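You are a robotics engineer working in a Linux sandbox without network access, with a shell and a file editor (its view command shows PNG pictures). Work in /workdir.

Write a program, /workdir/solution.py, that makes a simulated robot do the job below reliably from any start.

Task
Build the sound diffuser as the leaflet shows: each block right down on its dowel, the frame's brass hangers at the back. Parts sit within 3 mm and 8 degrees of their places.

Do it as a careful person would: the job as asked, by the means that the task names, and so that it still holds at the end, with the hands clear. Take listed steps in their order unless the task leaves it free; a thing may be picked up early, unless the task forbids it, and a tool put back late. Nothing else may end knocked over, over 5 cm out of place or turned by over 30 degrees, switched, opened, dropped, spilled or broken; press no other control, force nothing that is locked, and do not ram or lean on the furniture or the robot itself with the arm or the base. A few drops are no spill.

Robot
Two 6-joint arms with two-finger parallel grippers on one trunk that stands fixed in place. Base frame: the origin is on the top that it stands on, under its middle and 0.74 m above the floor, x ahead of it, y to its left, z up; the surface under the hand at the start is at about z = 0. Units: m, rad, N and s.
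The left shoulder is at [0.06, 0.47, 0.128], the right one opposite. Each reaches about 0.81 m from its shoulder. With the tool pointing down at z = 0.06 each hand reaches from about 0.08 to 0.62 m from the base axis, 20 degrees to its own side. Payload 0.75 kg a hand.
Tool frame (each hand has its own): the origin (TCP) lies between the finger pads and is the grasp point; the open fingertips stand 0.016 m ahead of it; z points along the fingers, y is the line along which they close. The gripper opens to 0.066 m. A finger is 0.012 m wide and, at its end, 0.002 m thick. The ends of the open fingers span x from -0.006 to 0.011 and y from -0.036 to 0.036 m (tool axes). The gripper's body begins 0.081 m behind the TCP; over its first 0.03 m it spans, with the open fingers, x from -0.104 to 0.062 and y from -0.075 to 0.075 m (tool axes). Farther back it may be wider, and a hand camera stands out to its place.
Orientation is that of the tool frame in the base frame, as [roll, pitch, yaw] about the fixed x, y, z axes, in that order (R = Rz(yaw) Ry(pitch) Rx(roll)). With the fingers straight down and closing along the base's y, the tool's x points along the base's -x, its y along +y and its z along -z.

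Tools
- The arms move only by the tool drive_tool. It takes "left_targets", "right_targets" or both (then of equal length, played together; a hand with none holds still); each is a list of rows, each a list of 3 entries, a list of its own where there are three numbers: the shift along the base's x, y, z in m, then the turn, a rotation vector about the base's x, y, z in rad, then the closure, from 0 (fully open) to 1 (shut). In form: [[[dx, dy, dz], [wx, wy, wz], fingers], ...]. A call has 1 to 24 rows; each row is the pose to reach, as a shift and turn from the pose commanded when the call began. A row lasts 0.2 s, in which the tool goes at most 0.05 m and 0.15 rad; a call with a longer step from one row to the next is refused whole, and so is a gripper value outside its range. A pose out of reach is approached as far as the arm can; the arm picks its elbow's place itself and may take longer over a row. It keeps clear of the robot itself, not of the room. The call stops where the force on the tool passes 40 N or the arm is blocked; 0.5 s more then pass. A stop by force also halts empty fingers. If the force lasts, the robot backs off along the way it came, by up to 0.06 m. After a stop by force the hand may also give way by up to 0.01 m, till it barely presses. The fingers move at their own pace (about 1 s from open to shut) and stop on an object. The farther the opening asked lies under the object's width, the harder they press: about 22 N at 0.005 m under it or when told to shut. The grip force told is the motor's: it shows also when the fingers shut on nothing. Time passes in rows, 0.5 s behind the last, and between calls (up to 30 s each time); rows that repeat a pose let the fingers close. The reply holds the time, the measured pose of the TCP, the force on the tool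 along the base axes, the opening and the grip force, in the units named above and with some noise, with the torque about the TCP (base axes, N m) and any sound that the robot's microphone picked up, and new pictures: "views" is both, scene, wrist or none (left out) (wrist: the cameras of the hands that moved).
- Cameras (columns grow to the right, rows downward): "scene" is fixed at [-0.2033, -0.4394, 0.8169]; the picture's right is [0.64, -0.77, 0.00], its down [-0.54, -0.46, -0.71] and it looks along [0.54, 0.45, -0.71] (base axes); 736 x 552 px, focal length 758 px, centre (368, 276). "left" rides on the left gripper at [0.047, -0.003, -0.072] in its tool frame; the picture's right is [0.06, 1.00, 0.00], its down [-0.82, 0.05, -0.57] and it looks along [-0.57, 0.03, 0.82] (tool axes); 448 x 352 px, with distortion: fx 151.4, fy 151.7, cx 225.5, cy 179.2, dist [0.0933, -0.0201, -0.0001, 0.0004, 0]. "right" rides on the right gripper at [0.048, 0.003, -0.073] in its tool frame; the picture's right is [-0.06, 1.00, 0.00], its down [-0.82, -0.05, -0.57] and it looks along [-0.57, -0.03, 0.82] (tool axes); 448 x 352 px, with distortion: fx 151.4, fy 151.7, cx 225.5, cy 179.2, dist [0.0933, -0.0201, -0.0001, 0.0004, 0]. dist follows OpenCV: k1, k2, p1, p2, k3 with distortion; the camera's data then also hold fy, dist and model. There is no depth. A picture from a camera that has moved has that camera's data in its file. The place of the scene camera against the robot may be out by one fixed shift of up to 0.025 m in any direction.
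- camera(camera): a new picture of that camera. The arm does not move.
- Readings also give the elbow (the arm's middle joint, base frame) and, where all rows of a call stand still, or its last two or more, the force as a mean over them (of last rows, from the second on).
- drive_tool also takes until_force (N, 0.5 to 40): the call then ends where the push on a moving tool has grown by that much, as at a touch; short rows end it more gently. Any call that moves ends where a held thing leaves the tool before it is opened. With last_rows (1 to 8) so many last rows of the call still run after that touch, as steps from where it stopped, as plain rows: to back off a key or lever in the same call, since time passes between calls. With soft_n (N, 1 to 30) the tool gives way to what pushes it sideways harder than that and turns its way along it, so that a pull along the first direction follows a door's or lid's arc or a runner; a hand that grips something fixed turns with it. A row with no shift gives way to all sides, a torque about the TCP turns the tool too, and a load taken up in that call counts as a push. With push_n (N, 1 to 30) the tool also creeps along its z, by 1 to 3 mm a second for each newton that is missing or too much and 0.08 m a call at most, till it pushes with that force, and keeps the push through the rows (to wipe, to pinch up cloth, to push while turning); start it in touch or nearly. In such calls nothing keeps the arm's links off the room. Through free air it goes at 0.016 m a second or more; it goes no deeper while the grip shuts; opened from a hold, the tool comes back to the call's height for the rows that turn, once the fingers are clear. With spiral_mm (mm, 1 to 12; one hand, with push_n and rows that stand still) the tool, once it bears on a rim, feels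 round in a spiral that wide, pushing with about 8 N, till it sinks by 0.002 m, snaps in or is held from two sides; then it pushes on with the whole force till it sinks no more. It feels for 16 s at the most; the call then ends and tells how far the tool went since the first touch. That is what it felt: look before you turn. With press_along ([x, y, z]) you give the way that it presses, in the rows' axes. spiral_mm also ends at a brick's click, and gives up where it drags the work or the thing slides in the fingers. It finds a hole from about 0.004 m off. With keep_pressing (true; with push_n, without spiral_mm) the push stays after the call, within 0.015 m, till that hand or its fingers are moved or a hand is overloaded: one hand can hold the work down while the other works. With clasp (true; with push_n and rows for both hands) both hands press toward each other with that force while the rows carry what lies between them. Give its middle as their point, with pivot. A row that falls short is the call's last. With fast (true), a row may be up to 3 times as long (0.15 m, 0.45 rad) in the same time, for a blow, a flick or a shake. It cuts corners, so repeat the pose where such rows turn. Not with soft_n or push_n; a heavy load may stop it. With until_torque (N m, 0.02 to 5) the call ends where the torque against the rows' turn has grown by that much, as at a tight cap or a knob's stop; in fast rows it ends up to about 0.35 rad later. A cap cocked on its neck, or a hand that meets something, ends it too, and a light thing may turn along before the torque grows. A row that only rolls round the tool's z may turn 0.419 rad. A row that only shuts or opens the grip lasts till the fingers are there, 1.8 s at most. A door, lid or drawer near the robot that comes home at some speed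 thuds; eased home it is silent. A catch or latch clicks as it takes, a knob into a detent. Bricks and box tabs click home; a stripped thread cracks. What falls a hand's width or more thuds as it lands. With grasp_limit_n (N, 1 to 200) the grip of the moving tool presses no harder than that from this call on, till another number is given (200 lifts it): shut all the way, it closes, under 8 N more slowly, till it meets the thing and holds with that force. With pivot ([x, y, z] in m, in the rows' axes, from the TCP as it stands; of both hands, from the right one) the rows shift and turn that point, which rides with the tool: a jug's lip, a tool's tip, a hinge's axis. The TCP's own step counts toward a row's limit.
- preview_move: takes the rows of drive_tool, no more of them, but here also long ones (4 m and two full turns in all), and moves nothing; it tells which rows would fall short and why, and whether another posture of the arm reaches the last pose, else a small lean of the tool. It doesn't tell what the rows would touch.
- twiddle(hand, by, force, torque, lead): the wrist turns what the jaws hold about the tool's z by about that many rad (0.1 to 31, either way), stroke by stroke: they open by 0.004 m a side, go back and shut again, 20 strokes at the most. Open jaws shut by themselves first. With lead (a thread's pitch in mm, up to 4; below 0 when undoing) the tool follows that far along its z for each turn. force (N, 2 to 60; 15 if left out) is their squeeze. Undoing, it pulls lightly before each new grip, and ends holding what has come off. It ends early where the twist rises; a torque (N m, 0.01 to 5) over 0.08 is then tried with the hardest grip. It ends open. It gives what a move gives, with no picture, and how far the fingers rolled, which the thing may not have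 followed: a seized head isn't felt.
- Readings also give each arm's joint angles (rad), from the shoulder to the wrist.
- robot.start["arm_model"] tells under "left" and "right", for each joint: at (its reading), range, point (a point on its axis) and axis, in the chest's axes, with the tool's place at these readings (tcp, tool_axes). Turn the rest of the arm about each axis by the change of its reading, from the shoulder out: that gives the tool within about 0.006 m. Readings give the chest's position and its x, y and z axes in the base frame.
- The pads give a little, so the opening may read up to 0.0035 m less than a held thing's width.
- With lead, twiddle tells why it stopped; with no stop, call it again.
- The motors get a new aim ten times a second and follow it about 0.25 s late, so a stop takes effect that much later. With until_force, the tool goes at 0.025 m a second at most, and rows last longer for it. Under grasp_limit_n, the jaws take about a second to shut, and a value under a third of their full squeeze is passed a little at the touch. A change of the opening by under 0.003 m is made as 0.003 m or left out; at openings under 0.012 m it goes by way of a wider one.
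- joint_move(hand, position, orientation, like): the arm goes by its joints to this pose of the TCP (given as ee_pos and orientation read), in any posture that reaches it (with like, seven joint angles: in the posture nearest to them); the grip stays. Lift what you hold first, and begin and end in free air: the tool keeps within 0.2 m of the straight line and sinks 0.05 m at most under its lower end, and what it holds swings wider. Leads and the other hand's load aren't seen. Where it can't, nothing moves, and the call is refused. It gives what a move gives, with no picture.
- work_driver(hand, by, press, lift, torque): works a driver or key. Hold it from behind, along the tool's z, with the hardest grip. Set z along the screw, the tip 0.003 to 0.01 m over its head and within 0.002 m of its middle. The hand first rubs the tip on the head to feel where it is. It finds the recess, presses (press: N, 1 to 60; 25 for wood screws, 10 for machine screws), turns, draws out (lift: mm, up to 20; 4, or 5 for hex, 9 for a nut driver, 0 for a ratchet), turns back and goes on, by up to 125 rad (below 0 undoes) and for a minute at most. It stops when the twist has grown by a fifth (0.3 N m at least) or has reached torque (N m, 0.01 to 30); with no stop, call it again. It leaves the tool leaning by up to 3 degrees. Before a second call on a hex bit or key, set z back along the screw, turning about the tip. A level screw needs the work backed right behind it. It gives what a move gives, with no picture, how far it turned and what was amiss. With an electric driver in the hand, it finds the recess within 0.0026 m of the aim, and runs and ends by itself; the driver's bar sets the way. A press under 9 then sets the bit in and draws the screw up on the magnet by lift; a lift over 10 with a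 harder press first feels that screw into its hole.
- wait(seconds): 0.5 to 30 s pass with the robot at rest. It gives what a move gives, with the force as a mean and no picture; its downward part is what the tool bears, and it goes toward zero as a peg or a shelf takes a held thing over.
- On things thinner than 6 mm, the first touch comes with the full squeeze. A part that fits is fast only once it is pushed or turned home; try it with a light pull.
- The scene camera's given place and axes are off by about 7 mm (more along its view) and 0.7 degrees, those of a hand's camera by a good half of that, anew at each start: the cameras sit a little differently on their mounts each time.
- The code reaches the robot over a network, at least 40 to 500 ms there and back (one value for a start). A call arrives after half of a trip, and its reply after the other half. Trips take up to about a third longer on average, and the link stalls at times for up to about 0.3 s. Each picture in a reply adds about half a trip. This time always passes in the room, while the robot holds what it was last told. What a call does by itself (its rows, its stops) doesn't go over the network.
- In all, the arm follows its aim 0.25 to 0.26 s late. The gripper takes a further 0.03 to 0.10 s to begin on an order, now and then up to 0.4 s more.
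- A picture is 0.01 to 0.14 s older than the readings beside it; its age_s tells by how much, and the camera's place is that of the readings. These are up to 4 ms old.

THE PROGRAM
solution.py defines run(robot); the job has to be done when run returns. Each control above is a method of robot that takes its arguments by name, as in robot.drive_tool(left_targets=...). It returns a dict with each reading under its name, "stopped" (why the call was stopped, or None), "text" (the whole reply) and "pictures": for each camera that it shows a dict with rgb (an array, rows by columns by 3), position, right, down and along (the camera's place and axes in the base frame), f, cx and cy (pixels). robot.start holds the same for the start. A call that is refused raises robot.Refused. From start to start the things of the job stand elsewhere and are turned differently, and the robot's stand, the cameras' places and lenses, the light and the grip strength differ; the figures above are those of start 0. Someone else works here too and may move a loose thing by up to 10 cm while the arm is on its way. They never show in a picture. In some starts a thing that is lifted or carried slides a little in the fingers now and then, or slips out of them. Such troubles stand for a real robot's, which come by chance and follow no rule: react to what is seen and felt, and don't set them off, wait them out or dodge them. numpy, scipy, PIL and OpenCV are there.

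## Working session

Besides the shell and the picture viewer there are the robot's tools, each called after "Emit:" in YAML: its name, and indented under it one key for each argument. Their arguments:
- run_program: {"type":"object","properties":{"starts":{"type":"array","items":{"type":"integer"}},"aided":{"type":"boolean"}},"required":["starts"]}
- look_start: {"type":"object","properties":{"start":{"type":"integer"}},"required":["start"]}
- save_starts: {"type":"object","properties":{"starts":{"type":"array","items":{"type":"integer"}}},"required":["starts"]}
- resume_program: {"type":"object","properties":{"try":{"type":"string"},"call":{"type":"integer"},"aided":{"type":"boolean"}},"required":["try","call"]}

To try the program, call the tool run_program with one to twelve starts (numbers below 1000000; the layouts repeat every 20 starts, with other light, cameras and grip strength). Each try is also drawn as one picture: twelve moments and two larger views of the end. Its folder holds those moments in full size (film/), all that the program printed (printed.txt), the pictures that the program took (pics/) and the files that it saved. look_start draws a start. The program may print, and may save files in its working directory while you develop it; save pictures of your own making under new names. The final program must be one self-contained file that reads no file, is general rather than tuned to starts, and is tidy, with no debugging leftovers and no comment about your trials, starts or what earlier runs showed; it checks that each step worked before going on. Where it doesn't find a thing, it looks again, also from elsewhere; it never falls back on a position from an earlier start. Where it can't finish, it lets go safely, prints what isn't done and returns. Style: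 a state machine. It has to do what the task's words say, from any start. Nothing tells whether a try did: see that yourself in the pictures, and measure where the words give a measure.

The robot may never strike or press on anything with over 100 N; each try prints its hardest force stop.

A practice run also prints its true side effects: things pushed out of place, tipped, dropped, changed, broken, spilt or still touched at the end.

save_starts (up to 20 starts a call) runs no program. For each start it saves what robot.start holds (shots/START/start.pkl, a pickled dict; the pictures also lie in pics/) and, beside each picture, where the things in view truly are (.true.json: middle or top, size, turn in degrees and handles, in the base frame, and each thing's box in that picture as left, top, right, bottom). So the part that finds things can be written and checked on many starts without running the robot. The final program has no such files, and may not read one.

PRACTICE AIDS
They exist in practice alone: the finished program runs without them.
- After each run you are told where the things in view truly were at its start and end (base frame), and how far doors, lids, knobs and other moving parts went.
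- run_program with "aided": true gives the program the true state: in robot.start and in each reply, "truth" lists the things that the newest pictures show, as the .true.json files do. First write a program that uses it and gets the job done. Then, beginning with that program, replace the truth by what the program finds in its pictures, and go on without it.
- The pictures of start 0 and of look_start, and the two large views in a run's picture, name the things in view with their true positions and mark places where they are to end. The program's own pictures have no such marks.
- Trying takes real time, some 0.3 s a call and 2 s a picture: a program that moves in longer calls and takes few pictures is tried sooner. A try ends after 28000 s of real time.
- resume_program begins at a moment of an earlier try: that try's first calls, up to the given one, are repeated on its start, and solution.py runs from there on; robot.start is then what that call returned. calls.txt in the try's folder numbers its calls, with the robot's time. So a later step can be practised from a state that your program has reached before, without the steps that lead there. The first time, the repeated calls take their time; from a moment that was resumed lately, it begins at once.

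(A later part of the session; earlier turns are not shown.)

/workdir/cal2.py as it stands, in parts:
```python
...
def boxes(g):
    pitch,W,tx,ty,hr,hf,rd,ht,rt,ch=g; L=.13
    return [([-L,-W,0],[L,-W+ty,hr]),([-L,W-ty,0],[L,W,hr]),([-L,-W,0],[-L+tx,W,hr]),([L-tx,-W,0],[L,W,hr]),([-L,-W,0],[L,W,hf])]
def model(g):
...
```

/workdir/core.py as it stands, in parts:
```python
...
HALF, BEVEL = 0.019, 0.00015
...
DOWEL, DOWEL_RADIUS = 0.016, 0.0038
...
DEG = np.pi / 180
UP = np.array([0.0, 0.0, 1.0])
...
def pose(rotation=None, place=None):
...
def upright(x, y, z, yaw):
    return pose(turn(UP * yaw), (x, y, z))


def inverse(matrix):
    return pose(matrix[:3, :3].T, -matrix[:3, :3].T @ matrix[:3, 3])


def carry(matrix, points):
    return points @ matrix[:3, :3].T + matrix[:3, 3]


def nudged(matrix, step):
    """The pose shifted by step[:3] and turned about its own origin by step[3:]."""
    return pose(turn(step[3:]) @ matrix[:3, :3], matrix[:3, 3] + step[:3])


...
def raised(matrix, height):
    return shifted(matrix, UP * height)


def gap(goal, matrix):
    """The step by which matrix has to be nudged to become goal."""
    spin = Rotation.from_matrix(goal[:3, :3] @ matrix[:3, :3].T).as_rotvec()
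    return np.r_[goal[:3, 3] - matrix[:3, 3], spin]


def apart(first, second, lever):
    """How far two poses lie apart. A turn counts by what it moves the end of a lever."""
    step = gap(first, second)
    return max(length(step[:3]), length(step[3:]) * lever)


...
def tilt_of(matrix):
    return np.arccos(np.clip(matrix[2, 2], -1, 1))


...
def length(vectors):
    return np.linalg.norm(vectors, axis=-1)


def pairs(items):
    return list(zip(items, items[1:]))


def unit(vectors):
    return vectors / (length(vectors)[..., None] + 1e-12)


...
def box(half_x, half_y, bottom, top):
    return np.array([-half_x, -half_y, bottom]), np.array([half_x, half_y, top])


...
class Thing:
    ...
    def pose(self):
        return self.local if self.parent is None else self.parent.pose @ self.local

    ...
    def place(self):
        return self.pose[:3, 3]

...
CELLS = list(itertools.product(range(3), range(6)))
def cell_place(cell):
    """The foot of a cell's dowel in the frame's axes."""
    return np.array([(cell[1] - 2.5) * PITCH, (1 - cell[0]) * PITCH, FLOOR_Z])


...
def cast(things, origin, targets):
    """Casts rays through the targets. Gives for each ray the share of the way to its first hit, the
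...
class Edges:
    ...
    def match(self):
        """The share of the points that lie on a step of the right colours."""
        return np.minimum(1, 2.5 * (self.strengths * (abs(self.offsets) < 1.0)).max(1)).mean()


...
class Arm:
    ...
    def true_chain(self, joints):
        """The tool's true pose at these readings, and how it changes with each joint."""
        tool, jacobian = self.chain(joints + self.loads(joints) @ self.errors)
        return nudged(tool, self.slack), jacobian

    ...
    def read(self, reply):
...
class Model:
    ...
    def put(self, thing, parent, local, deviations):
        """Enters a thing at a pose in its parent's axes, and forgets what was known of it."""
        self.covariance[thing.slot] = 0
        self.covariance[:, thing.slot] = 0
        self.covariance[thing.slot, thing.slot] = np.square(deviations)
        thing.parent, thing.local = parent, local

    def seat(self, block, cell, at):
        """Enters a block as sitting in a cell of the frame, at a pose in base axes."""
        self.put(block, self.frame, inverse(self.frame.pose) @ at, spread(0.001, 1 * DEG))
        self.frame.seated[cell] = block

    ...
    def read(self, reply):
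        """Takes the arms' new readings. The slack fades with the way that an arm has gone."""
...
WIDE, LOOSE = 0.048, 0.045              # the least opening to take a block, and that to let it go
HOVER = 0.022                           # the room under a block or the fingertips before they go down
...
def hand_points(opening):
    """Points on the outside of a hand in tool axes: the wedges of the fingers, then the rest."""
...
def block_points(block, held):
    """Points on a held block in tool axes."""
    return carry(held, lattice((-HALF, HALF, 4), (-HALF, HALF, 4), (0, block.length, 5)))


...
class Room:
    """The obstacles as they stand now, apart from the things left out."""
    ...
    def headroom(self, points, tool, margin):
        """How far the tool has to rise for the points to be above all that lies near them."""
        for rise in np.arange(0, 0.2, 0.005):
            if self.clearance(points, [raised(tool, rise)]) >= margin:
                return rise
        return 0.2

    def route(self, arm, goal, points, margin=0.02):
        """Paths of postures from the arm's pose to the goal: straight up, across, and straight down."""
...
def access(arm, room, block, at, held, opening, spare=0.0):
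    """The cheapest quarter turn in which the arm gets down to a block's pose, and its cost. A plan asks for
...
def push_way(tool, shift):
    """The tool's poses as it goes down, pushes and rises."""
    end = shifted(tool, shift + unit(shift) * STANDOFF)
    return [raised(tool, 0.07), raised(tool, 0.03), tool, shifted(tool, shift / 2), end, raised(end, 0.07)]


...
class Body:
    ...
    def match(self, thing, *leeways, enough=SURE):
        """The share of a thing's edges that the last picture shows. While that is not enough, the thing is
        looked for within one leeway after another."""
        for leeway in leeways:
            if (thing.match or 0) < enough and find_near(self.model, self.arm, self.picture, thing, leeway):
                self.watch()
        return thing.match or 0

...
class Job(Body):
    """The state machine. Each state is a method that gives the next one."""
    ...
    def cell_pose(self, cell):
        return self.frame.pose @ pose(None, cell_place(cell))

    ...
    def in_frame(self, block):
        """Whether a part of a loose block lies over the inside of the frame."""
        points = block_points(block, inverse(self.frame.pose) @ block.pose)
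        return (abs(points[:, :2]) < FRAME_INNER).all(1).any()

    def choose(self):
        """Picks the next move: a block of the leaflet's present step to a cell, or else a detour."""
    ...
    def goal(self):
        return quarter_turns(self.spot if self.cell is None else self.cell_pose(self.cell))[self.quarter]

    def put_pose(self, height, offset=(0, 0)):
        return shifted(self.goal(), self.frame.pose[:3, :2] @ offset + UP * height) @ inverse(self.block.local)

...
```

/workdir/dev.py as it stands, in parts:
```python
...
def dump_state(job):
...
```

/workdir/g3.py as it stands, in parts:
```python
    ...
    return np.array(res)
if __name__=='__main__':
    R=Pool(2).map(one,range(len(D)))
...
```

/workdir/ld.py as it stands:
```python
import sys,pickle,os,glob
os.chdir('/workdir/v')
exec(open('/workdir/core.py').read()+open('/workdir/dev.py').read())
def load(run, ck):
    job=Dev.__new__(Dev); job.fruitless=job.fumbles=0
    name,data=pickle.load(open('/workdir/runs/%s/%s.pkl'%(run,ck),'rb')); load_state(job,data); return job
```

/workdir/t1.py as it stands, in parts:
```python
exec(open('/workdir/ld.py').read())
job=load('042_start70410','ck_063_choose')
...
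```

View /workdir/v/m.png

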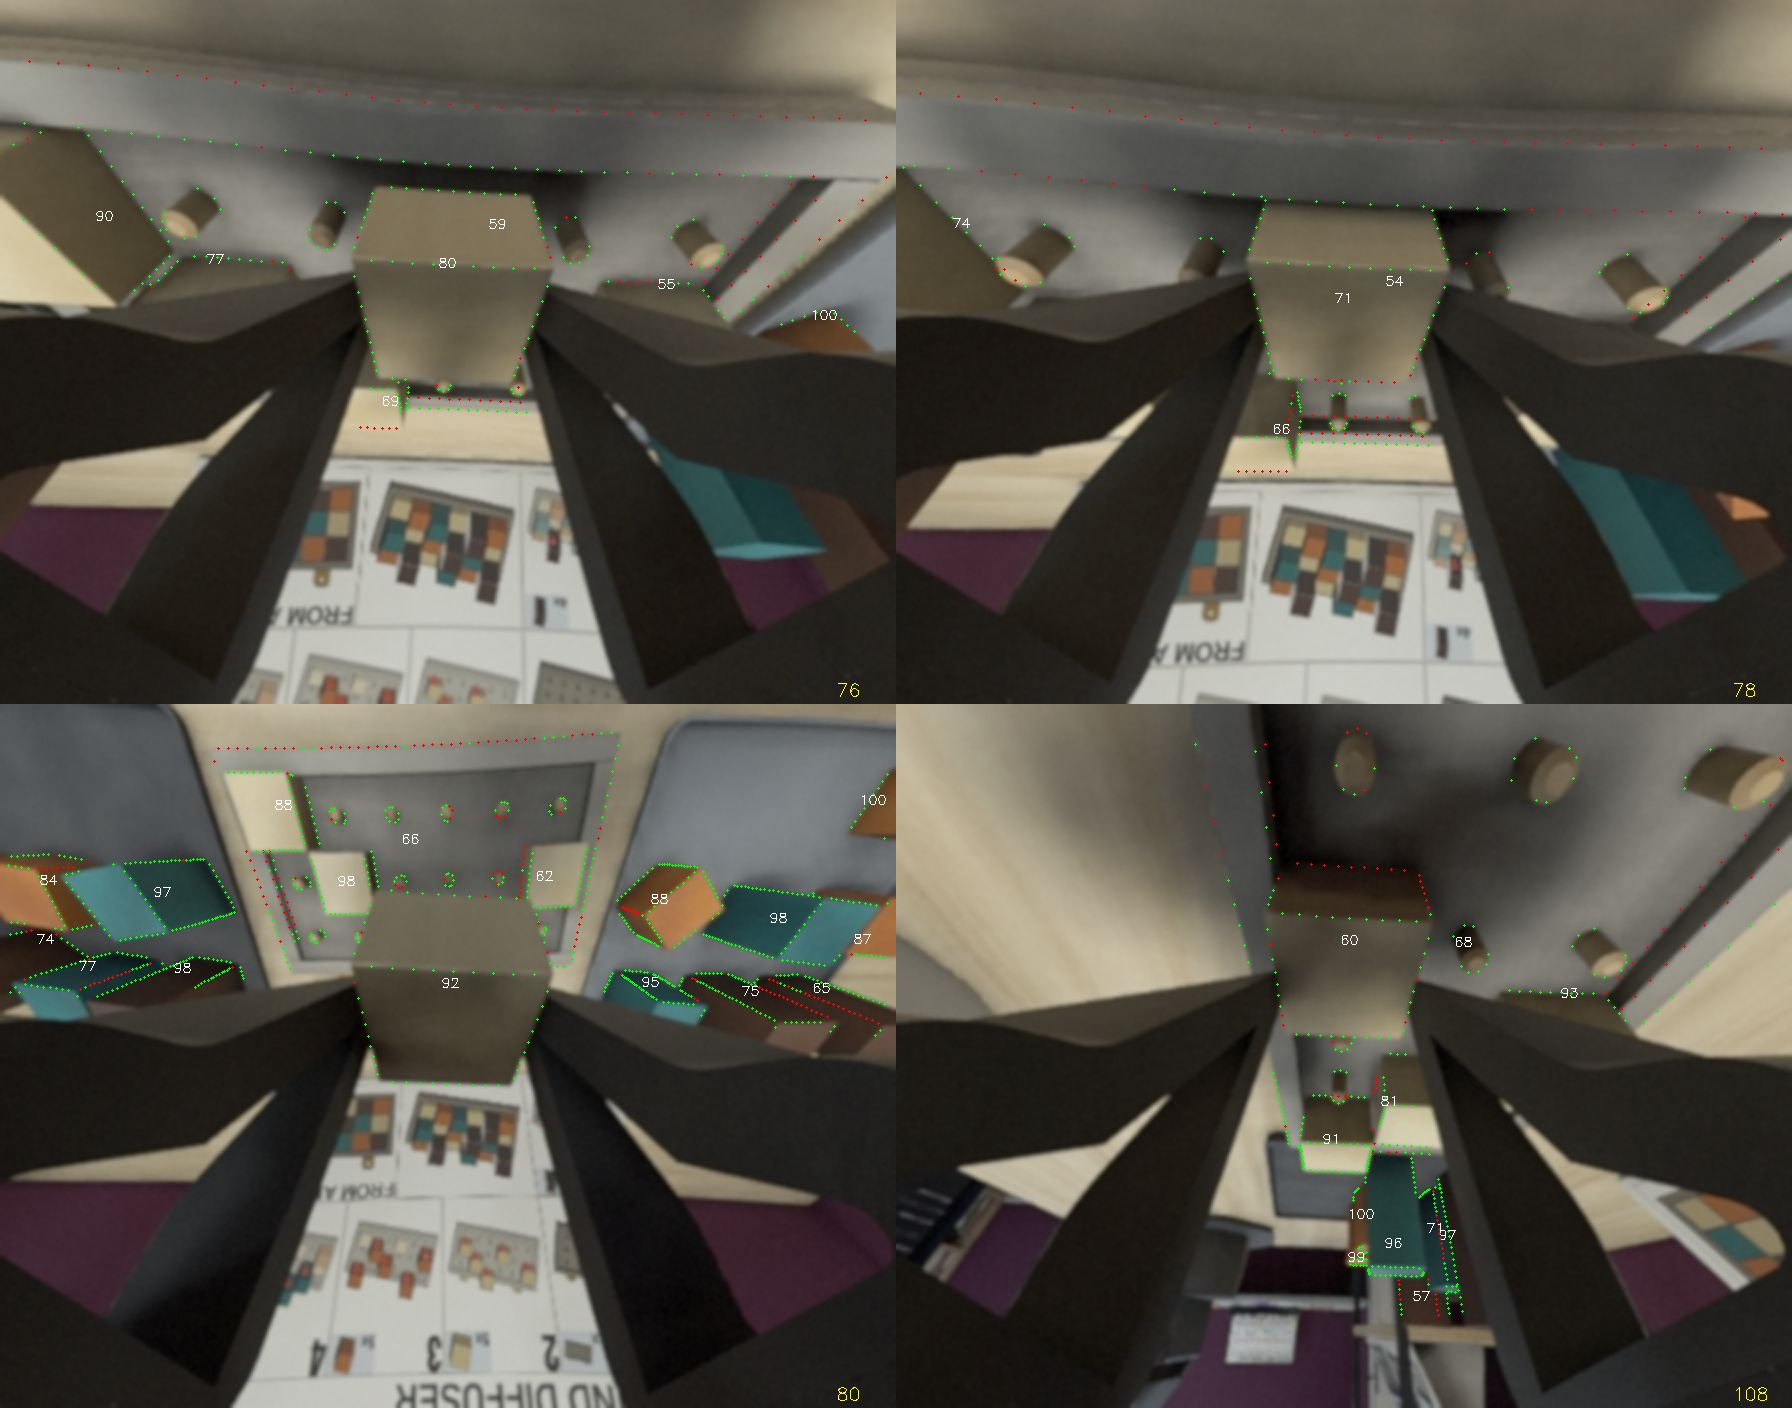

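```bash
cd /workdir && cat > st1.py <<'E'
import glob,re,numpy as np
rows=[]
for f in sorted(glob.glob('runs/0[2-4]*/log.txt')):
    st=None; last={}
    for l in open(f):
        if l.startswith('== '): st=l.split()[1]
        m=re.match(r'\s+(\d+) WATCH cam \[.*?\] fr \[.*?\] (\d+) ',l)
        if m and st in('bring','insert','press','inspect'): last[int(m[1])]=(st,int(m[2]))
    v=np.array([x[1] for x in last.values() if x[1]>0])
    if len(v)>20: rows.append((np.sort(v)[:4].tolist(),int(np.median(v)),f.split('/')[1]))
rows.sort()
for r in rows[:30]: print(r)
print(len(rows))
E
python3 st1.py; grep -h "SETBACK" runs/0[2-4]*/log.txt | sed 's/ *SETBACK //; s/stopped in row.*hand)//' | cut -c1-80 | sort | uniq -c | sort -rn | head -40
```

```text
([4, 7, 9, 10], 88, '021_start20')
([4, 8, 73, 78], 88, '021_start19')
([6, 8, 8, 10], 90, '036_start2100')
([6, 10, 12, 15], 89, '021_start23')
([6, 10, 13, 16], 87, '036_start2107')
([7, 8, 9, 9], 89, '036_start2103')
([8, 10, 11, 14], 89, '036_start2114')
([8, 15, 75, 78], 89, '021_start18')
([45, 58, 59, 59], 83, '024_start34')
([57, 58, 58, 64], 83, '042_start70116')
([66, 72, 72, 73], 87, '042_start70214')
([67, 71, 71, 72], 83, '035_start2029')
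([68, 75, 77, 78], 87, '042_start71201')
([69, 71, 72, 74], 87, '024_start30')
([69, 71, 75, 79], 86, '035_start2015')
([70, 70, 70, 73], 83, '026_start33')
([70, 72, 72, 75], 87, '026_start30')
([70, 73, 74, 78], 87, '035_start2018')
([71, 71, 73, 73], 85, '031_start56')
([71, 74, 76, 76], 88, '042_start71018')
([71, 74, 76, 78], 88, '024_start29')
([71, 75, 75, 76], 85, '020_start12')
([71, 75, 75, 77], 85, '042_start70903')
([71, 75, 75, 79], 89, '037_start31442')
([72, 73, 73, 75], 87, '037_start31613')
([72, 75, 76, 76], 85, '034_start12')
([72, 75, 76, 76], 87, '022_start21')
([72, 76, 79, 79], 88, '029_start43')
([72, 77, 78, 78], 86, '035_start2011')
([72, 77, 78, 81], 89, '020_start17')
91
    199 bring dropped
     47 approach the block is not where it was
     35 bring the frame is not where it was
     26 choose no arm gets at the short block
     14 grasp the left arm does not reach that far
     10 choose no arm gets at the long block
     10 bring the right arm was stopped: : the held thing left the tool; the commanded p
     10 approach the block is not where it seemed to be
      9 bring the left arm was stopped: : the held thing left the tool; the commanded po
      9 approach another block is not where it was
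      8 grasp the right arm was stopped: : the held thing left the tool; the commanded p
      8 grasp the left arm was stopped: : the held thing left the tool; the commanded po
      8 approach the block is the wrong way round
      7 grasp the left arm was stopped: out of reach
      7 bring the block is not in the fingers as it was
      6 grasp the fingers do not get to the block
      6 grasp the block is not between the fingers
      6 approach the block lies otherwise than it seemed
      5 press the frame is not where it was
      4 bring the left arm finds no way
      3 grasp the block is not in the fingers as it was
      3 grasp the block is not in line with the fingers
      2 release the right arm does not reach that far
      2 press the block sticks on its dowel
      2 insert the block is not in the fingers as it was
      2 grasp the block is not where it seemed to be
      1 set_down the right arm does not reach that far
      1 set_down the left arm was stopped: : the force on the tool passed its limit at 5
      1 set_down the left arm was stopped: : the force on the tool passed its limit at 4
      1 release the left arm does not reach that far
      1 release the block is not where it was put
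      1 recover the right arm finds no way
      1 recover the left arm was stopped: : the held thing left the tool; the commanded 
      1 press the block is not in the fingers as it was
      1 insert the frame is not where it was
      1 grasp the left arm was stopped: : the force on the tool passed its limit at 54 N
      1 grasp the fingers have missed the block
      1 grasp the block lies otherwise than it seemed
      1 choose the left arm was stopped: : the force on the tool passed its limit at 57 
      1 bring the right arm finds no way
```

```bash
cd /workdir && cat src/50_search.py; python3 -c "import mujoco; print(mujoco.__version__)"
```

```text
# ---------------------------------------------------------------- searching

def upright_poses(places, z, yaws):
    """A stack of upright poses: each of the places at each of the yaws."""
    poses = np.tile(np.array([upright(0, 0, z, yaw) for yaw in yaws]), (len(places), 1, 1))
    poses[:, :2, 3] = np.repeat(places, len(yaws), axis=0)
    return poses


def grid(middle, reach, step):
    offsets = np.arange(-reach, reach + step / 2, step)
    return np.stack(np.meshgrid(offsets, offsets), -1).reshape(-1, 2) + middle[:2]


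def ratings(thing, poses, picture, blur, others=()):
    """How well the picture's colours and edges agree with a thing at each of many poses (0 to 1)."""
    (points, directions, faces), (spots, normals, colours) = thing.marks()
    eye, result = picture.camera[:3, 3], np.zeros(len(poses))

    def shown(marks, pixels, inside):
        clear = cast(others, eye, marks.reshape(-1, 3))[0].reshape(inside.shape) > 1 if others else True
        return inside & clear & (picture.at(picture.covered, pixels) == 0)

    for first in range(0, len(poses), 2000):
        index = np.arange(first, min(first + 2000, len(poses)))
        axes, places = poses[index, :3, :3].transpose(0, 2, 1), poses[index, None, :3, 3]
        local_eye = (eye - places) @ poses[index, :3, :3]
        marks = spots @ axes + places
        pixels, inside = picture.project(marks)
        facing = np.maximum(0, (unit(local_eye - spots) * normals).sum(-1) - 0.1)
        weights = facing * shown(marks, pixels, inside)
        colour = (weights * picture.at(picture.colours, pixels, colours)).sum(1) / (
            0.8 * weights.sum(1) + 0.2 * facing.sum(1) + 1e-6)
        good = colour > 0.5
        marks = points @ axes[good] + places[good]
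        pixels, inside, across = picture.across(marks, directions @ axes[good])
        facing = (((local_eye[good] - points)[:, :, None] * faces).sum(-1) > 0).any(-1)
        weights = facing & shown(marks, pixels, inside)
        edge = (weights * picture.strength(pixels, across, blur)).sum(1) / (
            0.7 * weights.sum(1) + 0.3 * facing.sum(1) + 1e-6)
        result[index[good]] = colour[good] * edge
    return result


def polished(thing, start, picture, others, steps):
    """Climbs from a pose to the best rated one near it, by ever smaller random steps."""
    random, rating = np.random.default_rng(0), 0.0
    for scale, blur in ((1.0, 1.8), (0.7, 1.5), (0.4, 1.1), (0.2, 1.0)):
        moves = np.r_[np.zeros((1, 6)), random.normal(size=(200, 6)) @ steps * scale]
        poses = np.tile(start, (len(moves), 1, 1))
        poses[:, :3, :3] = Rotation.from_rotvec(moves[:, 3:]).as_matrix() @ start[:3, :3]
        poses[:, :3, 3] += moves[:, :3]
        rated = ratings(thing, poses, picture, blur, others)
        start, rating = poses[rated.argmax()], rated.max()
    return start, rating


def on_dowels(start, picture):
    """Moves a pose of the bare frame till its dowels lie on the small light spots near them."""
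    feet = np.array([cell_place(cell) + UP * 0.011 for cell in CELLS])
    firmness = np.diag(1 / spread(0.02, 0.06))
    for reach in (9, 9, 7, 5, 4, 3):
        points = carry(start, feet)
        pixels, inside = picture.project(points)
        offsets = picture.spots() - pixels[:, None]
        offsets = offsets[np.arange(len(feet)), length(offsets).argmin(1)]
        weights = inside * np.exp(-(length(offsets) / reach) ** 2)
        slopes = np.stack([picture.project(carry(nudged(start, step * 1e-5), feet))[0] - pixels
                           for step in np.eye(6)], -1) * 1e5
        start = nudged(start, np.linalg.lstsq(np.r_[(slopes * weights[:, None, None]).reshape(-1, 6), firmness],
                                              np.r_[(offsets * weights[:, None]).ravel(), np.zeros(6)], rcond=None)[0])
    return start


def best_poses(poses, rated, count, spacing, least):
    """The best rated poses that lie apart from each other."""
    rated, best = rated.copy(), []
    while len(best) < count and len(rated) and rated.max() > least:
        best.append(poses[rated.argmax()])
        rated[length(poses[:, :3, 3] - best[-1][:3, 3]) < spacing] = 0
    return best


def find_fingers(model, arm, pictures):
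    """Finds where the camera sits on the hand from the outline of the open fingers. They have inner edges too,
    so the outline is told by the light beside it, and in more than one picture. The first is the present one."""
    points, directions = finger_lines(arm)
    outwards = np.repeat([-2.5, 2.5], len(points) // 2)[:, None]
    sideways, deep = np.arange(-0.009, 0.0091, 0.001), np.arange(-0.021, 0.0211, 0.0015)
    shifts = np.array(list(itertools.product(sideways, sideways, deep))) @ arm.mount[:3, :3].T
    rated = np.zeros(len(shifts))
    for picture in pictures:
        picture.camera = arm.camera
        pixels, _, normals = picture.across(points - (shifts @ arm.pose[:3, :3].T)[:, None], directions)
        outside, inside = (picture.at(picture.light, pixels + sign * outwards * normals) for sign in (1, -1))
        rated += (picture.strength(pixels, normals, 1.8) + outside - inside).mean(1)
    arm.mount = nudged(arm.mount, np.r_[shifts[rated.argmax()], 0, 0, 0])
    model.confirm(arm, pictures[0], arm, 1.5)


def frame_sightings(frame, picture, middle, reach, yaws, others):
    """The poses near the given place at which the picture may show the frame, the best first."""
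    poses = upright_poses(grid(middle, reach, 0.006), 0, yaws)
    starts = best_poses(poses, ratings(frame, poses, picture, 2.5, others), 5, 0.02, 0.05)
    steps = np.diag(spread((0.004, 0.004, 0.009), 0.04))
    found = [polished(frame, start, picture, others, steps) for start in starts]
    found = [seen for seen, rating in sorted(found, key=lambda item: -item[1])[:3] if rating > 0.25]
    return found if frame.seated else found + [on_dowels(seen, picture) for seen in found]


def hanger_votes(frame, picture):
    """How much brass the picture shows behind the frame's +y side and behind its -y side."""
    patch = np.array(list(itertools.product(np.arange(0.055, 0.095, 0.002), np.arange(0.074, 0.1, 0.002), [0.003])))
    votes = []
    for side in (1, -1):
        pixels, inside = picture.project(carry(frame.pose, np.r_[patch * (1, side, 1), patch * (-1, side, 1)]))
        votes.append((picture.at(picture.brass, pixels) * inside).mean())
    return np.array(votes)


def find_leaflet(model, picture):
    """Finds the foot of the leaflet, which leans on its stand behind the frame, and enters it as an obstacle."""
    xs = np.arange(0.115, 0.4, 0.004) + model.frame.place[0]
    ys = np.arange(-0.4, 0.4, 0.01) + model.frame.place[1]
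    pixels, inside = picture.project(np.stack([*np.meshgrid(xs, ys), np.zeros((len(ys), len(xs)))], -1))
    white = cv2.blur(picture.at(picture.paper, pixels) * inside, (5, 1)) > 0.55
    feet = np.c_[xs[white.argmax(1)], ys][white.any(1)]
    best = feet[:0]
    for a, b in itertools.combinations(feet[::3], 2):
        slope = (b[0] - a[0]) / (b[1] - a[1])
        near = feet[abs(feet[:, 0] - a[0] - slope * (feet[:, 1] - a[1])) < 0.008]
        best = near if len(near) > len(best) and abs(slope) < 0.5 else best
    if len(best) >= 12:
        line, middle = np.polyfit(best[:, 1], best[:, 0], 1), (best[0, 1] + best[-1, 1]) / 2
        half = max(0.21, 0.42 - (best[-1, 1] - best[0, 1]) / 2)
        foot = upright(np.polyval(line, middle), middle, 0, -np.arctan(line[0])) @ pose(turn((0, 30 * DEG, 0)))
        model.fixtures.append(Fixture(foot @ pose(None, (0.045, 0, 0)), box(0.05, half, 0, 0.3)))
    return len(best) >= 12


def overlapping(block, at, others):
    """Whether a block at this pose would stand in another thing."""
    points = carry(at, np.array([(x, y, block.length * z) for x in (-0.014, 0, 0.014) for y in (-0.014, 0, 0.014)
                                 for z in (0.2, 0.5, 0.8)]))
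    return any(distance(points, other.pose, other.boxes) < 0 for other in others)


def standing_sightings(kind, picture, middle, reach, others):
    """The poses near the given place at which the picture may show an upright block, with ratings."""
    block, places = Block(kind), grid(middle, reach, 0.005)
    tops = np.c_[places, np.full(len(places), TRAY_Z + block.length)]
    pixels, keep = picture.project(tops)
    keep &= (picture.at(picture.colours, pixels, kind) > 0.5) & (picture.at(picture.covered, pixels) == 0)
    keep &= cast(others, picture.camera[:3, 3], tops)[0] > 1
    poses = upright_poses(places[keep], TRAY_Z, np.arange(6) * 15 * DEG)
    starts = best_poses(poses, ratings(block, poses, picture, 1.8, others), 8, 0.02, 0.2)
    steps = np.diag(spread((0.003, 0.003, 0.002), (0, 0, 0.1)))
    return [(*polished(block, start, picture, others, steps), kind) for start in starts]


def find_frame(model, arm, picture, yaws):
    """Looks for the frame round where it should be, or ahead of the camera. Gives whether it is found."""
    frame, saved, best = model.frame, model.saved(), (0.72, None)
    new = frame.local is None
    middle = arm.camera[:3, 3] + (0.06, 0, 0) if new else frame.place
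    others = [block for block in model.things[1:] if block.parent is not frame]
    for seen in frame_sightings(frame, picture, middle, 0.13, yaws, others):
        if new:
            model.put(frame, None, upright(*seen[:2, 3], 0, yaw_of(seen)), spread((0, 0, 2e-4), (1e-4, 1e-4, 0)))
        if new or arm.registered:
            model.loosen(frame, spread((0.1, 0.1, 0), (0, 0, 1)))
        model.sight(arm, frame, seen)
        best = max(best, (model.confirm(arm, picture, frame, 2.5), model.saved()), key=lambda item: item[0])
        model.restore(saved)
        model.aim(arm, picture)
    if best[1]:
        model.restore(best[1])
        arm.registered = True
    return best[1] is not None


def find_near(model, arm, picture, thing, leeway):
    """Looks for a thing that has shifted a little; the leeway is in its parent's axes. Gives whether it has found
    a pose that fits plainly better than the present one."""
    saved, before = model.saved(), model.support(arm, picture, thing)
    others = [other for other in model.things if other not in thing.parts]
    axes = np.eye(3) if thing.parent is None else thing.parent.pose[:3, :3]
    seen = polished(thing, thing.pose, picture, others, thing.steps(leeway) @ np.kron(np.eye(2), axes.T))[0]
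    model.loosen(thing, 2 * leeway)
    model.sight(arm, thing, seen)
    found = model.confirm(arm, picture, thing, 2.5) > SURE and model.support(arm, picture, thing) > 1.1 * before + 1.5
    if not found:
        model.restore(saved)
    return found


def find_standing(model, arm, picture, middle, reach):
    """Looks for the lost blocks as upright ones, the plainest first. Gives the blocks that it found."""
    found = []
    for least in (0.6, 0.45, 0.35):
        model.aim(arm, picture)
        kinds = {block.kind for block in model.lost}
        others = model.things + model.fixtures
        sightings = [each for kind in kinds for each in standing_sightings(kind, picture, middle, reach, others)]
        for seen, rating, kind in sorted(sightings, key=lambda item: -item[1]):
            block = next((block for block in model.lost if block.kind == kind), None)
            if rating < least or block is None or overlapping(block, seen, model.things + model.fixtures):
                continue
            saved = model.saved()
            model.put(block, None, upright(*seen[:2, 3], TRAY_Z, yaw_of(seen)),
                      spread((0.03, 0.03, 0.0015), (0.002, 0.002, 0.1)))
            model.sight(arm, block, seen)
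            if model.confirm(arm, picture, block, 2.0) > 0.68:
                found.append(block)
            else:
                model.restore(saved)
    return found


def flat_turns():
    """The rotations of a block that stands or lies flat."""
    return ([turn(UP * yaw * DEG) for yaw in range(0, 90, 15)]
            + [turn(UP * yaw * DEG) @ turn((0, np.pi / 2, 0)) for yaw in range(0, 180, 12)])


def tilted_turns():
    """The rotations of a block that leans on something."""
    return [turn(UP * yaw) @ turn((0, tilt * DEG, 0)) @ turn(UP * (roll * DEG - yaw * (tilt < 30)))
            for tilt, count in ((18, 6), (36, 12), (54, 16), (72, 18), (90, 18))
            for yaw in np.arange(count) * 2 * np.pi / count for roll in (0, 22.5, 45, 67.5)
            if tilt < 90 or roll and yaw < np.pi]


def resting_poses(block, room, middle, reach):
    """Poses of a block that has come to rest near a place: flat ones all over, tilted ones near other things."""
    step, rim = 0.005, 12
    count = round(reach / step) + rim
    places = grid(middle, count * step, step).reshape(2 * count + 1, -1, 2)
    relief = np.maximum(room.heights(places.reshape(-1, 2)), TRAY_Z / 2).reshape(places.shape[:2])
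    near = np.ones((2 * round(block.length / 2 / step) + 5,) * 2)
    uneven = cv2.dilate(relief, near) - cv2.erode(relief, near) > 0.008
    rows, columns = np.mgrid[rim:len(places) - rim, rim:len(places) - rim].reshape(2, -1)
    core = np.array([HALF, HALF, block.length / 2]) - 0.004
    skin = lattice(*[(-half, half, round(half / 0.004) + 1) for half in core])
    skin, poses = skin[(abs(skin) > core - 1e-6).any(1)], []
    for rotations, keep in ((flat_turns(), slice(None)), (tilted_turns(), uneven[rows, columns])):
        row, column = rows[keep], columns[keep]
        for rotation in rotations:
            points = skin @ rotation.T
            x, y = np.round(points[:, :2] / step).astype(int).T
            z = (relief[row[:, None] + y, column[:, None] + x] - points[:, 2]).max(1, initial=0) + 0.004
            poses.append(np.tile(pose(rotation), (len(z), 1, 1)))
            poses[-1][:, :3, 3] = np.c_[places[row, column], z] - rotation[:, 2] * block.length / 2
    return np.concatenate(poses)


def fallen_sightings(model, picture, kind, middle, reach):
    """The poses near the given place at which the picture may show a block in any position, the best first."""
    block, others, eye = Block(kind), model.things + model.fixtures, picture.camera[:3, 3]
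    poses = resting_poses(block, Room(model), middle, reach)
    for share in (0.5, 0.15, 0.85):
        points = poses[:, :3, 3] + poses[:, :3, 2] * block.length * share
        pixels, keep = picture.project(points)
        keep &= picture.at(picture.colours, pixels, kind) > 0.5
        if share == 0.5:
            keep &= picture.at(picture.covered, pixels) == 0
            owners = cast(others, eye, points[keep])[1]
            keep[keep] = np.array([other.colour != kind for other in others] + [True])[owners]
        poses = poses[keep]
    poses = poses[np.argsort(-ratings(block, poses, picture, 2.2))[:3000]]
    rated, starts = ratings(block, poses, picture, 2.2, others), []
    for _ in range(10):
        if rated.max(initial=0) > 0.2:
            starts.append(poses[rated.argmax()])
            ends = [poses[:, :3, 3] + poses[:, :3, 2] * block.length * share for share in (0, 1)]
            rated[sum(length(end - end[rated.argmax()]) for end in ends) < 0.02] = 0
    found = []
    for seen in starts:
        for size in (1.0, 0.5):
            seen, rating = polished(block, seen, picture, others, size * np.diag(spread(0.003, 0.08)))
        if not overlapping(block, seen, others):
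            found.append((seen, rating))
    return sorted(found, key=lambda item: -item[1])


def suspects(model, picture, kind):
    """The places at which a picture from above may show a lost block of a kind, the likeliest first."""
    places = []
    for seen, rating in fallen_sightings(model, picture, kind, picture.camera[:3, 3] + (0.06, 0, 0), 0.15):
        place = carry(seen, UP * LENGTHS[kind] / 2)
        if rating > 0.4 and all(length(place - other) > 0.035 for other in places):
            places.append(place)
    return places[:3]


def find_fallen(model, arm, picture, block, place):
    """Looks afresh for a block in any position close to a place. Gives whether it is found."""
    before = model.saved()
    model.lose(block)
    saved, best = model.saved(), (0.68, None)
    model.aim(arm, picture)
    for seen, _ in fallen_sightings(model, picture, block.kind, place, 0.035)[:5]:
        model.put(block, None, seen, spread(0.005, 0.08))
        best = max(best, (model.confirm(arm, picture, block, 2.5), model.saved()), key=lambda item: item[0])
        model.restore(saved)
    model.restore(best[1] or before)
    return best[1] is not None


def shows_hole(model, picture, end):
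    """Whether the picture shows a hole in the end of a block at this pose; None if that end doesn't show."""
    eye, angles = picture.camera[:3, 3], np.arange(12) * np.pi / 6
    circle = np.c_[np.cos(angles), np.sin(angles), 0 * angles]
    middles = lattice((-0.002, 0.002, 3), (-0.002, 0.002, 3), (0, 0, 1))
    points = carry(end, middles[:, None] + np.r_[circle * 0.0015, circle * 0.0075]).reshape(-1, 3)
    pixels, shown = picture.project(points)
    shown &= (cast(model.things, eye, points)[0] > 0.99) & (picture.at(picture.covered, pixels) == 0)
    slant = unit(eye - end[:3, 3]) @ -end[:3, 2]
    if not shown.all() or slant * 2 * DOWEL_RADIUS * picture.focal[0] / length(eye - end[:3, 3]) < 3:
        return None
    light = picture.at(picture.rgb, pixels).sum(1).reshape(len(middles), 2, -1)
    return (light[:, 0].mean(1) < 0.75 * np.percentile(light[:, 1], 25, axis=1)).any()
3.10.0
```

```bash
cd /workdir && cat > drops.py <<'E'
# makes drop cases from 'bring' checkpoints with an own rigid-body model
exec(open('/workdir/ld.py').read())
import mujoco
def q(R):
    x=Rotation.from_matrix(R).as_quat(); return '%f %f %f %f'%(x[3],x[0],x[1],x[2])
def v(p): return ' '.join('%f'%a for a in p)
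def geom(at,low,high): return '<geom type="box" pos="%s" quat="%s" size="%s"/>'%(v(carry(at,(low+high)/2)),q(at[:3,:3]),v((high-low)/2))
def world(job,free,extra=''):
    m=job.model; s='<geom type="plane" size="2 2 .1"/>'
    for t in [m.frame]+m.fixtures+list(m.frame.seated.values()):
        for lo,hi in t.boxes: s+=geom(t.pose,lo,hi)
    for c in CELLS:
        if c not in m.frame.seated: s+='<geom type="cylinder" pos="%s" size="%f %f"/>'%(v(carry(m.frame.pose,cell_place(c)+UP*DOWEL/2)),DOWEL_RADIUS,DOWEL/2)
    st=np.array(job.ground.stands)
    for side in (1,-1):
        p=st[(st[:,1]-m.frame.place[1])*side>0][:,:2]
        if len(p)<5: continue
        (cx,cy),(w,h),a=cv2.minAreaRect((p*1e3).astype(np.float32)); at=upright(cx/1e3,cy/1e3,0,a*DEG); w=w/2e3+.036;h=h/2e3+.036
        s+=geom(at,*box(w,h,-.01,.003))
        for lo,hi in (((-w,-h,0),(w,-h+.003,.012)),((-w,h-.003,0),(w,h,.012)),((-w,-h,0),(-w+.003,h,.012)),((w-.003,-h,0),(w,h,.012))): s+=geom(at,np.array(lo),np.array(hi))
    for b,at in free:
        s+='<body pos="%s" quat="%s"><freejoint/><geom type="box" pos="0 0 %f" size="%f %f %f" density="550"/></body>'%(v(at[:3,3]),q(at[:3,:3]),b.length/2,HALF,HALF,b.length/2)
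    return mujoco.MjModel.from_xml_string('<mujoco><option timestep="0.001" cone="elliptic"/><default><geom friction="0.6 0.005 0.0001" solref="0.005 0.8"/></default><worldbody>%s%s</worldbody></mujoco>'%(s,extra))
def poses(d,n): return [pose(Rotation.from_quat(np.roll(d.qpos[7*i+3:7*i+7],-1)).as_matrix(),d.qpos[7*i:7*i+3]) for i in range(n)]
if __name__=='__main__':
    rng=np.random.default_rng(int(sys.argv[1])); cks=[c for r in ('042','037','035') for c in glob.glob('/workdir/runs/%s_*/ck_*_bring.pkl'%r)]
    out=[]
    while len(out)<int(sys.argv[2]):
        c=cks[rng.integers(len(cks))]; run,ck=c.split('/')[-2],c.split('/')[-1][:-4]
        job=load(run,ck); arm,b=job.arm,job.load
        if b is None or job.cell is None or job.model.lost or any(tilt_of(x.pose)>.1 for x in job.model.loose): continue
        room=Room(job.model); job.quarter=0; job.quarter=access(arm,room,b,job.goal(),b.local,LOOSE)[0]
        if job.quarter is None: continue
        rise=room.headroom(block_points(b,b.local),job.put_pose(0),HOVER)
        paths=room.route(arm,job.put_pose(max(rise,HOVER)),np.vstack([hand_points(.038),block_points(b,b.local)]))
        if not paths: continue
        P=[arm.true_chain(j)[0] for p in paths for j in p]; T=np.r_[0,np.cumsum([apart(a,c_,.3) for a,c_ in pairs(P)])]
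        u=rng.uniform(0,T[-1]); i=np.searchsorted(T,u)-1; g=gap(P[i+1],P[i]); dt=(T[i+1]-T[i])/.2
        at=nudged(P[i],g*(u-T[i])/(T[i+1]-T[i]))@b.local
        free=[(b,at)]+[(x,raised(x.pose,max(0,.003-x.place[2]))) for x in job.model.loose]
        m=world(job,free); d=mujoco.MjData(m); d.qvel[:3]=g[:3]/dt*rng.uniform(.3,1); d.qvel[3:6]=rng.normal(size=3)*1.5
        mujoco.mj_step(m,d,1800)
        ends=poses(d,len(free))
        out.append((run,ck,[(job.model.blocks.index(x),e) for (x,a),e in zip(free,ends) if x is b or apart(a,e,.06)>.003]))
    pickle.dump(out,open('/workdir/drops_%s.pkl'%sys.argv[1],'wb'))
E
(time python3 drops.py 1 400) 2>&1 | tail -4 & python3 drops.py 2 400; wait
```

```text
real	1m57.610s
user	1m55.990s
sys	0m0.159s
```

```bash
cd /workdir && cat > mc.py <<'E'
# runs the planner on drop cases: mc.py FILE OUT [indices from file]
import sys
src=open('/workdir/drops.py').read().split("if __name__")[0]; exec(src)
def setup(case):
    run,ck,moves=case; job=load(run,ck); job.fruitless=1; job.save=False
    for a in job.arms: a.dead_ends=[]
    job.use=lambda arm: setattr(job,'arm',arm)
    hit=[]
    for i,at in moves:
        b=job.model.blocks[i]; job.model.put(b,None,at,np.zeros(6)); hit.append(b)
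    return job,hit
def push(job):
    b=job.block; shift=job.spot[:3,3]-b.place; way=push_way(b.pose@inverse(job.held),shift)
    free=[(x,raised(x.pose,max(0,.003-x.place[2]) if tilt_of(x.pose)<.05 and x is not b else 0)) for x in job.model.loose]
    pts=hand_points(0)[:132]
    m=world(job,free,'<body mocap="true" pos="0 0 1"><geom type="box" pos="0.003 0 0.0075" size="0.008 0.004 0.01"/><geom type="box" pos="0.001 0 -0.0125" size="0.012 0.012 0.01"/></body>'); d=mujoco.MjData(m)
    d.mocap_quat[0]=np.roll(Rotation.from_matrix(way[0][:3,:3]).as_quat(),1); F=0; f=np.zeros(6)
    for a,c in pairs(way[1:]):
        n=int(length(a[:3,3]-c[:3,3])/.00005)+1
        for k in range(n):
            d.mocap_pos[0]=a[:3,3]+(c[:3,3]-a[:3,3])*k/n; mujoco.mj_step(m,d)
            if k%20==0:
                for j in range(d.ncon): mujoco.mj_contactForce(m,d,j,f); F=max(F,f[0])
                if F>25: break
        if F>25: break
    d.mocap_pos[0]=(0,0,1); mujoco.mj_step(m,d,800)
    moved=[]
    for (x,a),e in zip(free,poses(d,len(free))):
        if x is b or apart(a,e,.06)>.003: job.model.put(x,None,e,np.zeros(6)); moved.append(x)
    return moved,F
def play(case):
    job,hit=setup(case); steps=''
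    while hit:
        try: nxt=Job.choose(job)
        except Setback as e: return 'FAIL',steps,job
        n=nxt.__name__; b=job.block
        if n=='approach':
            if job.cell: job.model.seat(b,job.cell,job.cell_pose(job.cell)); job.fruitless=0; steps+='S' if b in hit else '.'
            else: job.model.put(b,None,job.spot,np.zeros(6)); steps+='D' if b in hit else 'c'
            if b in hit and tilt_of(b.pose)<.1: hit.remove(b)
        elif n=='shove':
            moved,F=push(job); hit+=[x for x in moved if x not in hit]; steps+='p' if F<=25 else 'P'
        else: return n,steps,job
    return 'ok',steps,job
if __name__=='__main__':
    cases=pickle.load(open('/workdir/'+sys.argv[1],'rb')); idx=eval(sys.argv[3]) if len(sys.argv)>3 else range(len(cases))
    with open('/workdir/'+sys.argv[2],'w') as f:
        for i in idx:
            t=time.time(); job,hit=setup(cases[i]); b=job.block
            d='%s in%d tilt %3.0f at %s n%d seated %d'%('SMLX'[b.kind],job.in_frame(b),tilt_of(b.pose)/DEG,(b.middle*1e3).round(),len(hit),len(job.frame.seated))
            r,steps,job=play(cases[i]); print(i,r,steps or '-',d,'%.1fs'%(time.time()-t),file=f,flush=True)
E
export OMP_NUM_THREADS=1 OPENBLAS_NUM_THREADS=1
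nohup python3 mc.py drops_1.pkl mc1.txt > mc1.err 2>&1 &
nohup python3 mc.py drops_2.pkl mc2.txt > mc2.err 2>&1 &
sleep 420; cat mc1.err mc2.err; wc -l mc?.txt; grep -hv " ok " mc?.txt; head -30 mc1.txt
```

```text
  43 mc1.txt
  32 mc2.txt
  75 total
14 FAIL - X in1 tilt  79 at [307.  77. 111.] n1 seated 17 1.7s
41 finish ..pppppppppppppppppppp L in0 tilt   0 at [ 332. -117.   43.] n2 seated 11 48.0s
0 ok SD S in1 tilt  12 at [168. 124.  43.] n2 seated 3 4.1s
1 ok S M in1 tilt  39 at [305. 118.  57.] n1 seated 7 0.8s
2 ok ..DD L in0 tilt  90 at [ 363. -184.   22.] n1 seated 11 31.1s
3 ok S M in0 tilt   0 at [192. 135.  27.] n1 seated 9 1.1s
4 ok ...D M in0 tilt  90 at [396. 161.  19.] n1 seated 6 10.6s
5 ok S M in0 tilt   0 at [ 212. -312.   30.] n1 seated 9 1.0s
6 ok .D X in0 tilt  97 at [267. -73.  28.] n1 seated 16 5.1s
7 ok .S.D S in0 tilt  26 at [ 168. -148.   22.] n2 seated 1 5.9s
8 ok S X in0 tilt   0 at [193. 105.  52.] n1 seated 17 1.4s
9 ok S S in1 tilt   1 at [307.  28.  60.] n1 seated 2 0.1s
10 ok S M in1 tilt   0 at [274.  -4.  72.] n1 seated 9 0.6s
11 ok ..DDD S in0 tilt 152 at [331. -50.  22.] n1 seated 2 40.2s
12 ok ..D L in0 tilt  90 at [ 83. -95.  19.] n1 seated 11 8.4s
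13 ok ...DD.D S in0 tilt  90 at [  69. -285.   19.] n2 seated 0 34.2s
14 FAIL - X in1 tilt  79 at [307.  77. 111.] n1 seated 17 1.7s
15 ok S S in1 tilt   1 at [291.  -5.  60.] n1 seated 1 0.4s
16 ok S....S M in0 tilt   0 at [266. 404. 110.] n2 seated 7 4.4s
17 ok ...DD S in0 tilt 180 at [ 215. -228.   18.] n1 seated 1 19.0s
18 ok DD X in0 tilt  90 at [146. 107.  19.] n1 seated 17 24.2s
19 ok S L in1 tilt  39 at [325. -42.  50.] n1 seated 10 0.5s
20 ok S M in0 tilt   0 at [312. 314.  30.] n1 seated 6 1.3s
21 ok .D X in0 tilt  98 at [249. 261.  30.] n1 seated 15 10.1s
22 ok ..S S in0 tilt  30 at [246. -39.  26.] n1 seated 2 1.7s
23 ok ....DD M in0 tilt  90 at [181. 297.  22.] n1 seated 5 29.2s
24 ok D S in0 tilt  16 at [201. 213.  25.] n1 seated 3 3.4s
25 ok S X in0 tilt  27 at [288. 343.  58.] n1 seated 14 1.2s
26 ok S X in1 tilt  25 at [284. 204. 119.] n1 seated 15 1.4s
27 ok S M in0 tilt   0 at [ 303. -149.   30.] n1 seated 8 0.6s
28 ok D...S L in0 tilt  45 at [325. 280.  45.] n2 seated 13 7.4s
29 ok D S in0 tilt  58 at [293. 260.  24.] n1 seated 4 2.3s
```

```bash
cd /workdir && sleep 575; wc -l mc?.txt
```

```text
  105 mc1.txt
   90 mc2.txt
  195 total
```

```bash
cd /workdir && sleep 575; wc -l mc?.txt; grep -v " ok " mc?.txt; grep -i " ok [^ ]*p" mc?.txt
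```

```text
  157 mc1.txt
  122 mc2.txt
  279 total
mc1.txt:14 FAIL - X in1 tilt  79 at [307.  77. 111.] n1 seated 17 1.7s
mc1.txt:41 finish ..pppppppppppppppppppp L in0 tilt   0 at [ 332. -117.   43.] n2 seated 11 48.0s
mc1.txt:65 FAIL - M in1 tilt  68 at [309. 138.  56.] n1 seated 9 6.4s
mc1.txt:74 FAIL ..DD.... L in0 tilt  90 at [ 305. -162.   22.] n2 seated 11 31.2s
mc2.txt:92 FAIL - S in1 tilt 130 at [287. 122.  44.] n1 seated 4 4.3s
mc1.txt:92 ok .pD L in0 tilt  90 at [309. 282.  25.] n1 seated 12 11.7s
mc1.txt:105 ok PDD S in1 tilt  90 at [335. 110.  41.] n1 seated 4 17.2s
mc2.txt:32 ok pDD L in1 tilt  90 at [344.  93.  64.] n1 seated 13 32.2s
mc2.txt:94 ok ..pDD L in0 tilt  92 at [310. -96.  29.] n1 seated 11 40.9s
mc2.txt:101 ok ...pppcDD L in0 tilt  95 at [371. -55.  27.] n1 seated 10 53.0s
mc2.txt:111 ok .c.c.pD X in0 tilt  91 at [270. 257.  26.] n1 seated 14 26.4s
```

```bash
cd /workdir && cat > show.py <<'E'
import sys
exec(open('/workdir/mc.py').read().split("if __name__")[0])
COL=[(150,200,230),(40,110,210),(130,110,20),(40,50,90),(150,150,150),(230,230,230)]
def render(job,target,az,el,hit=(),extra=None,size=330,scale=1100):
    d=np.array([np.cos(az)*np.cos(el),np.sin(az)*np.cos(el),-np.sin(el)]); r=unit(np.cross(d,UP)); dn=np.cross(d,r)
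    u,v=np.meshgrid(np.arange(size)-size/2,np.arange(size)-size/2); P=target+(u.ravel()[:,None]*r+v.ravel()[:,None]*dn)/scale
    things=Room(job.model).things; things=[t for t in things if t.boxes[0][1][2]<.11 or len(t.boxes)>3]
    cols=[t.colour for t in job.model.things if not isinstance(t.parent,Arm)]
    allt=[t for t in job.model.things]+[Room(job.model).things[-1]]
    n,o,f=cast(allt,target-d*.8,P)
    im=np.array([COL[getattr(t,'colour',5)] for t in allt]+[(200,220,220)],float)[o]*(0.6+0.4*((f*7919)%13)/13)[:,None]
    im=im.reshape(size,size,3).astype(np.uint8); f=f.reshape(size,size)
    e=(f!=np.roll(f,1,0))|(f!=np.roll(f,1,1)); o=o.reshape(size,size)
    im[e]=0
    for b in hit: im[e&(o==allt.index(b))]=(0,0,255)
    return im
if __name__=='__main__':
    rows=[]
    for a in sys.argv[1:]:
        f,i=a.split(':'); case=pickle.load(open('/workdir/drops_%s.pkl'%f,'rb'))[int(i)]
        r,steps,job=play(case); hit=[job.model.blocks[k] for k,_ in case[2]]; hit=[b for b in hit if b.local is not None] 
        if any(b.local is None for b in job.model.blocks):
            for k,at in case[2]:
                if job.model.blocks[k].local is None: job.model.put(job.model.blocks[k],None,at,np.zeros(6))
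        hit=[job.model.blocks[k] for k,_ in case[2]]
        pickle.dump(('choose',dump_state(type('J',(),{})) if 0 else None),open('/dev/null','wb'))
        ims=[render(job,hit[0].middle,az,el,hit) for az,el in ((0,1.55),(0.5,.6),(-2,.6))]
        cv2.putText(ims[0],a+' '+r,(5,20),0,.6,(0,0,255),2); rows.append(np.hstack(ims))
    while len(rows)%2: rows.append(rows[0]*0)
    cv2.imwrite('/workdir/v/m.png',np.vstack([np.hstack(rows[i:i+2]) for i in range(0,len(rows),2)]))
E
OMP_NUM_THREADS=1 python3 show.py 1:14 1:41 1:65 1:74 2:92;  grep -v " ok " mc?.txt
```

```text
mc1.txt:14 FAIL - X in1 tilt  79 at [307.  77. 111.] n1 seated 17 1.7s
mc1.txt:41 finish ..pppppppppppppppppppp L in0 tilt   0 at [ 332. -117.   43.] n2 seated 11 48.0s
mc1.txt:65 FAIL - M in1 tilt  68 at [309. 138.  56.] n1 seated 9 6.4s
mc1.txt:74 FAIL ..DD.... L in0 tilt  90 at [ 305. -162.   22.] n2 seated 11 31.2s
mc2.txt:92 FAIL - S in1 tilt 130 at [287. 122.  44.] n1 seated 4 4.3sTraceback (most recent call last):
  File "/workdir/show.py", line 2, in <module>
    exec(open('/workdir/mc.py').read().split("if __name__")[0])
    ~~~~^^^^^^^^^^^^^^^^^^^^^^^^^^^^^^^^^^^^^^^^^^^^^^^^^^^^^^^
  File "<string>", line 3
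    src=open('/workdir/drops.py').read().split("
                                               ^
SyntaxError: unterminated string literal (detected at line 3)
```

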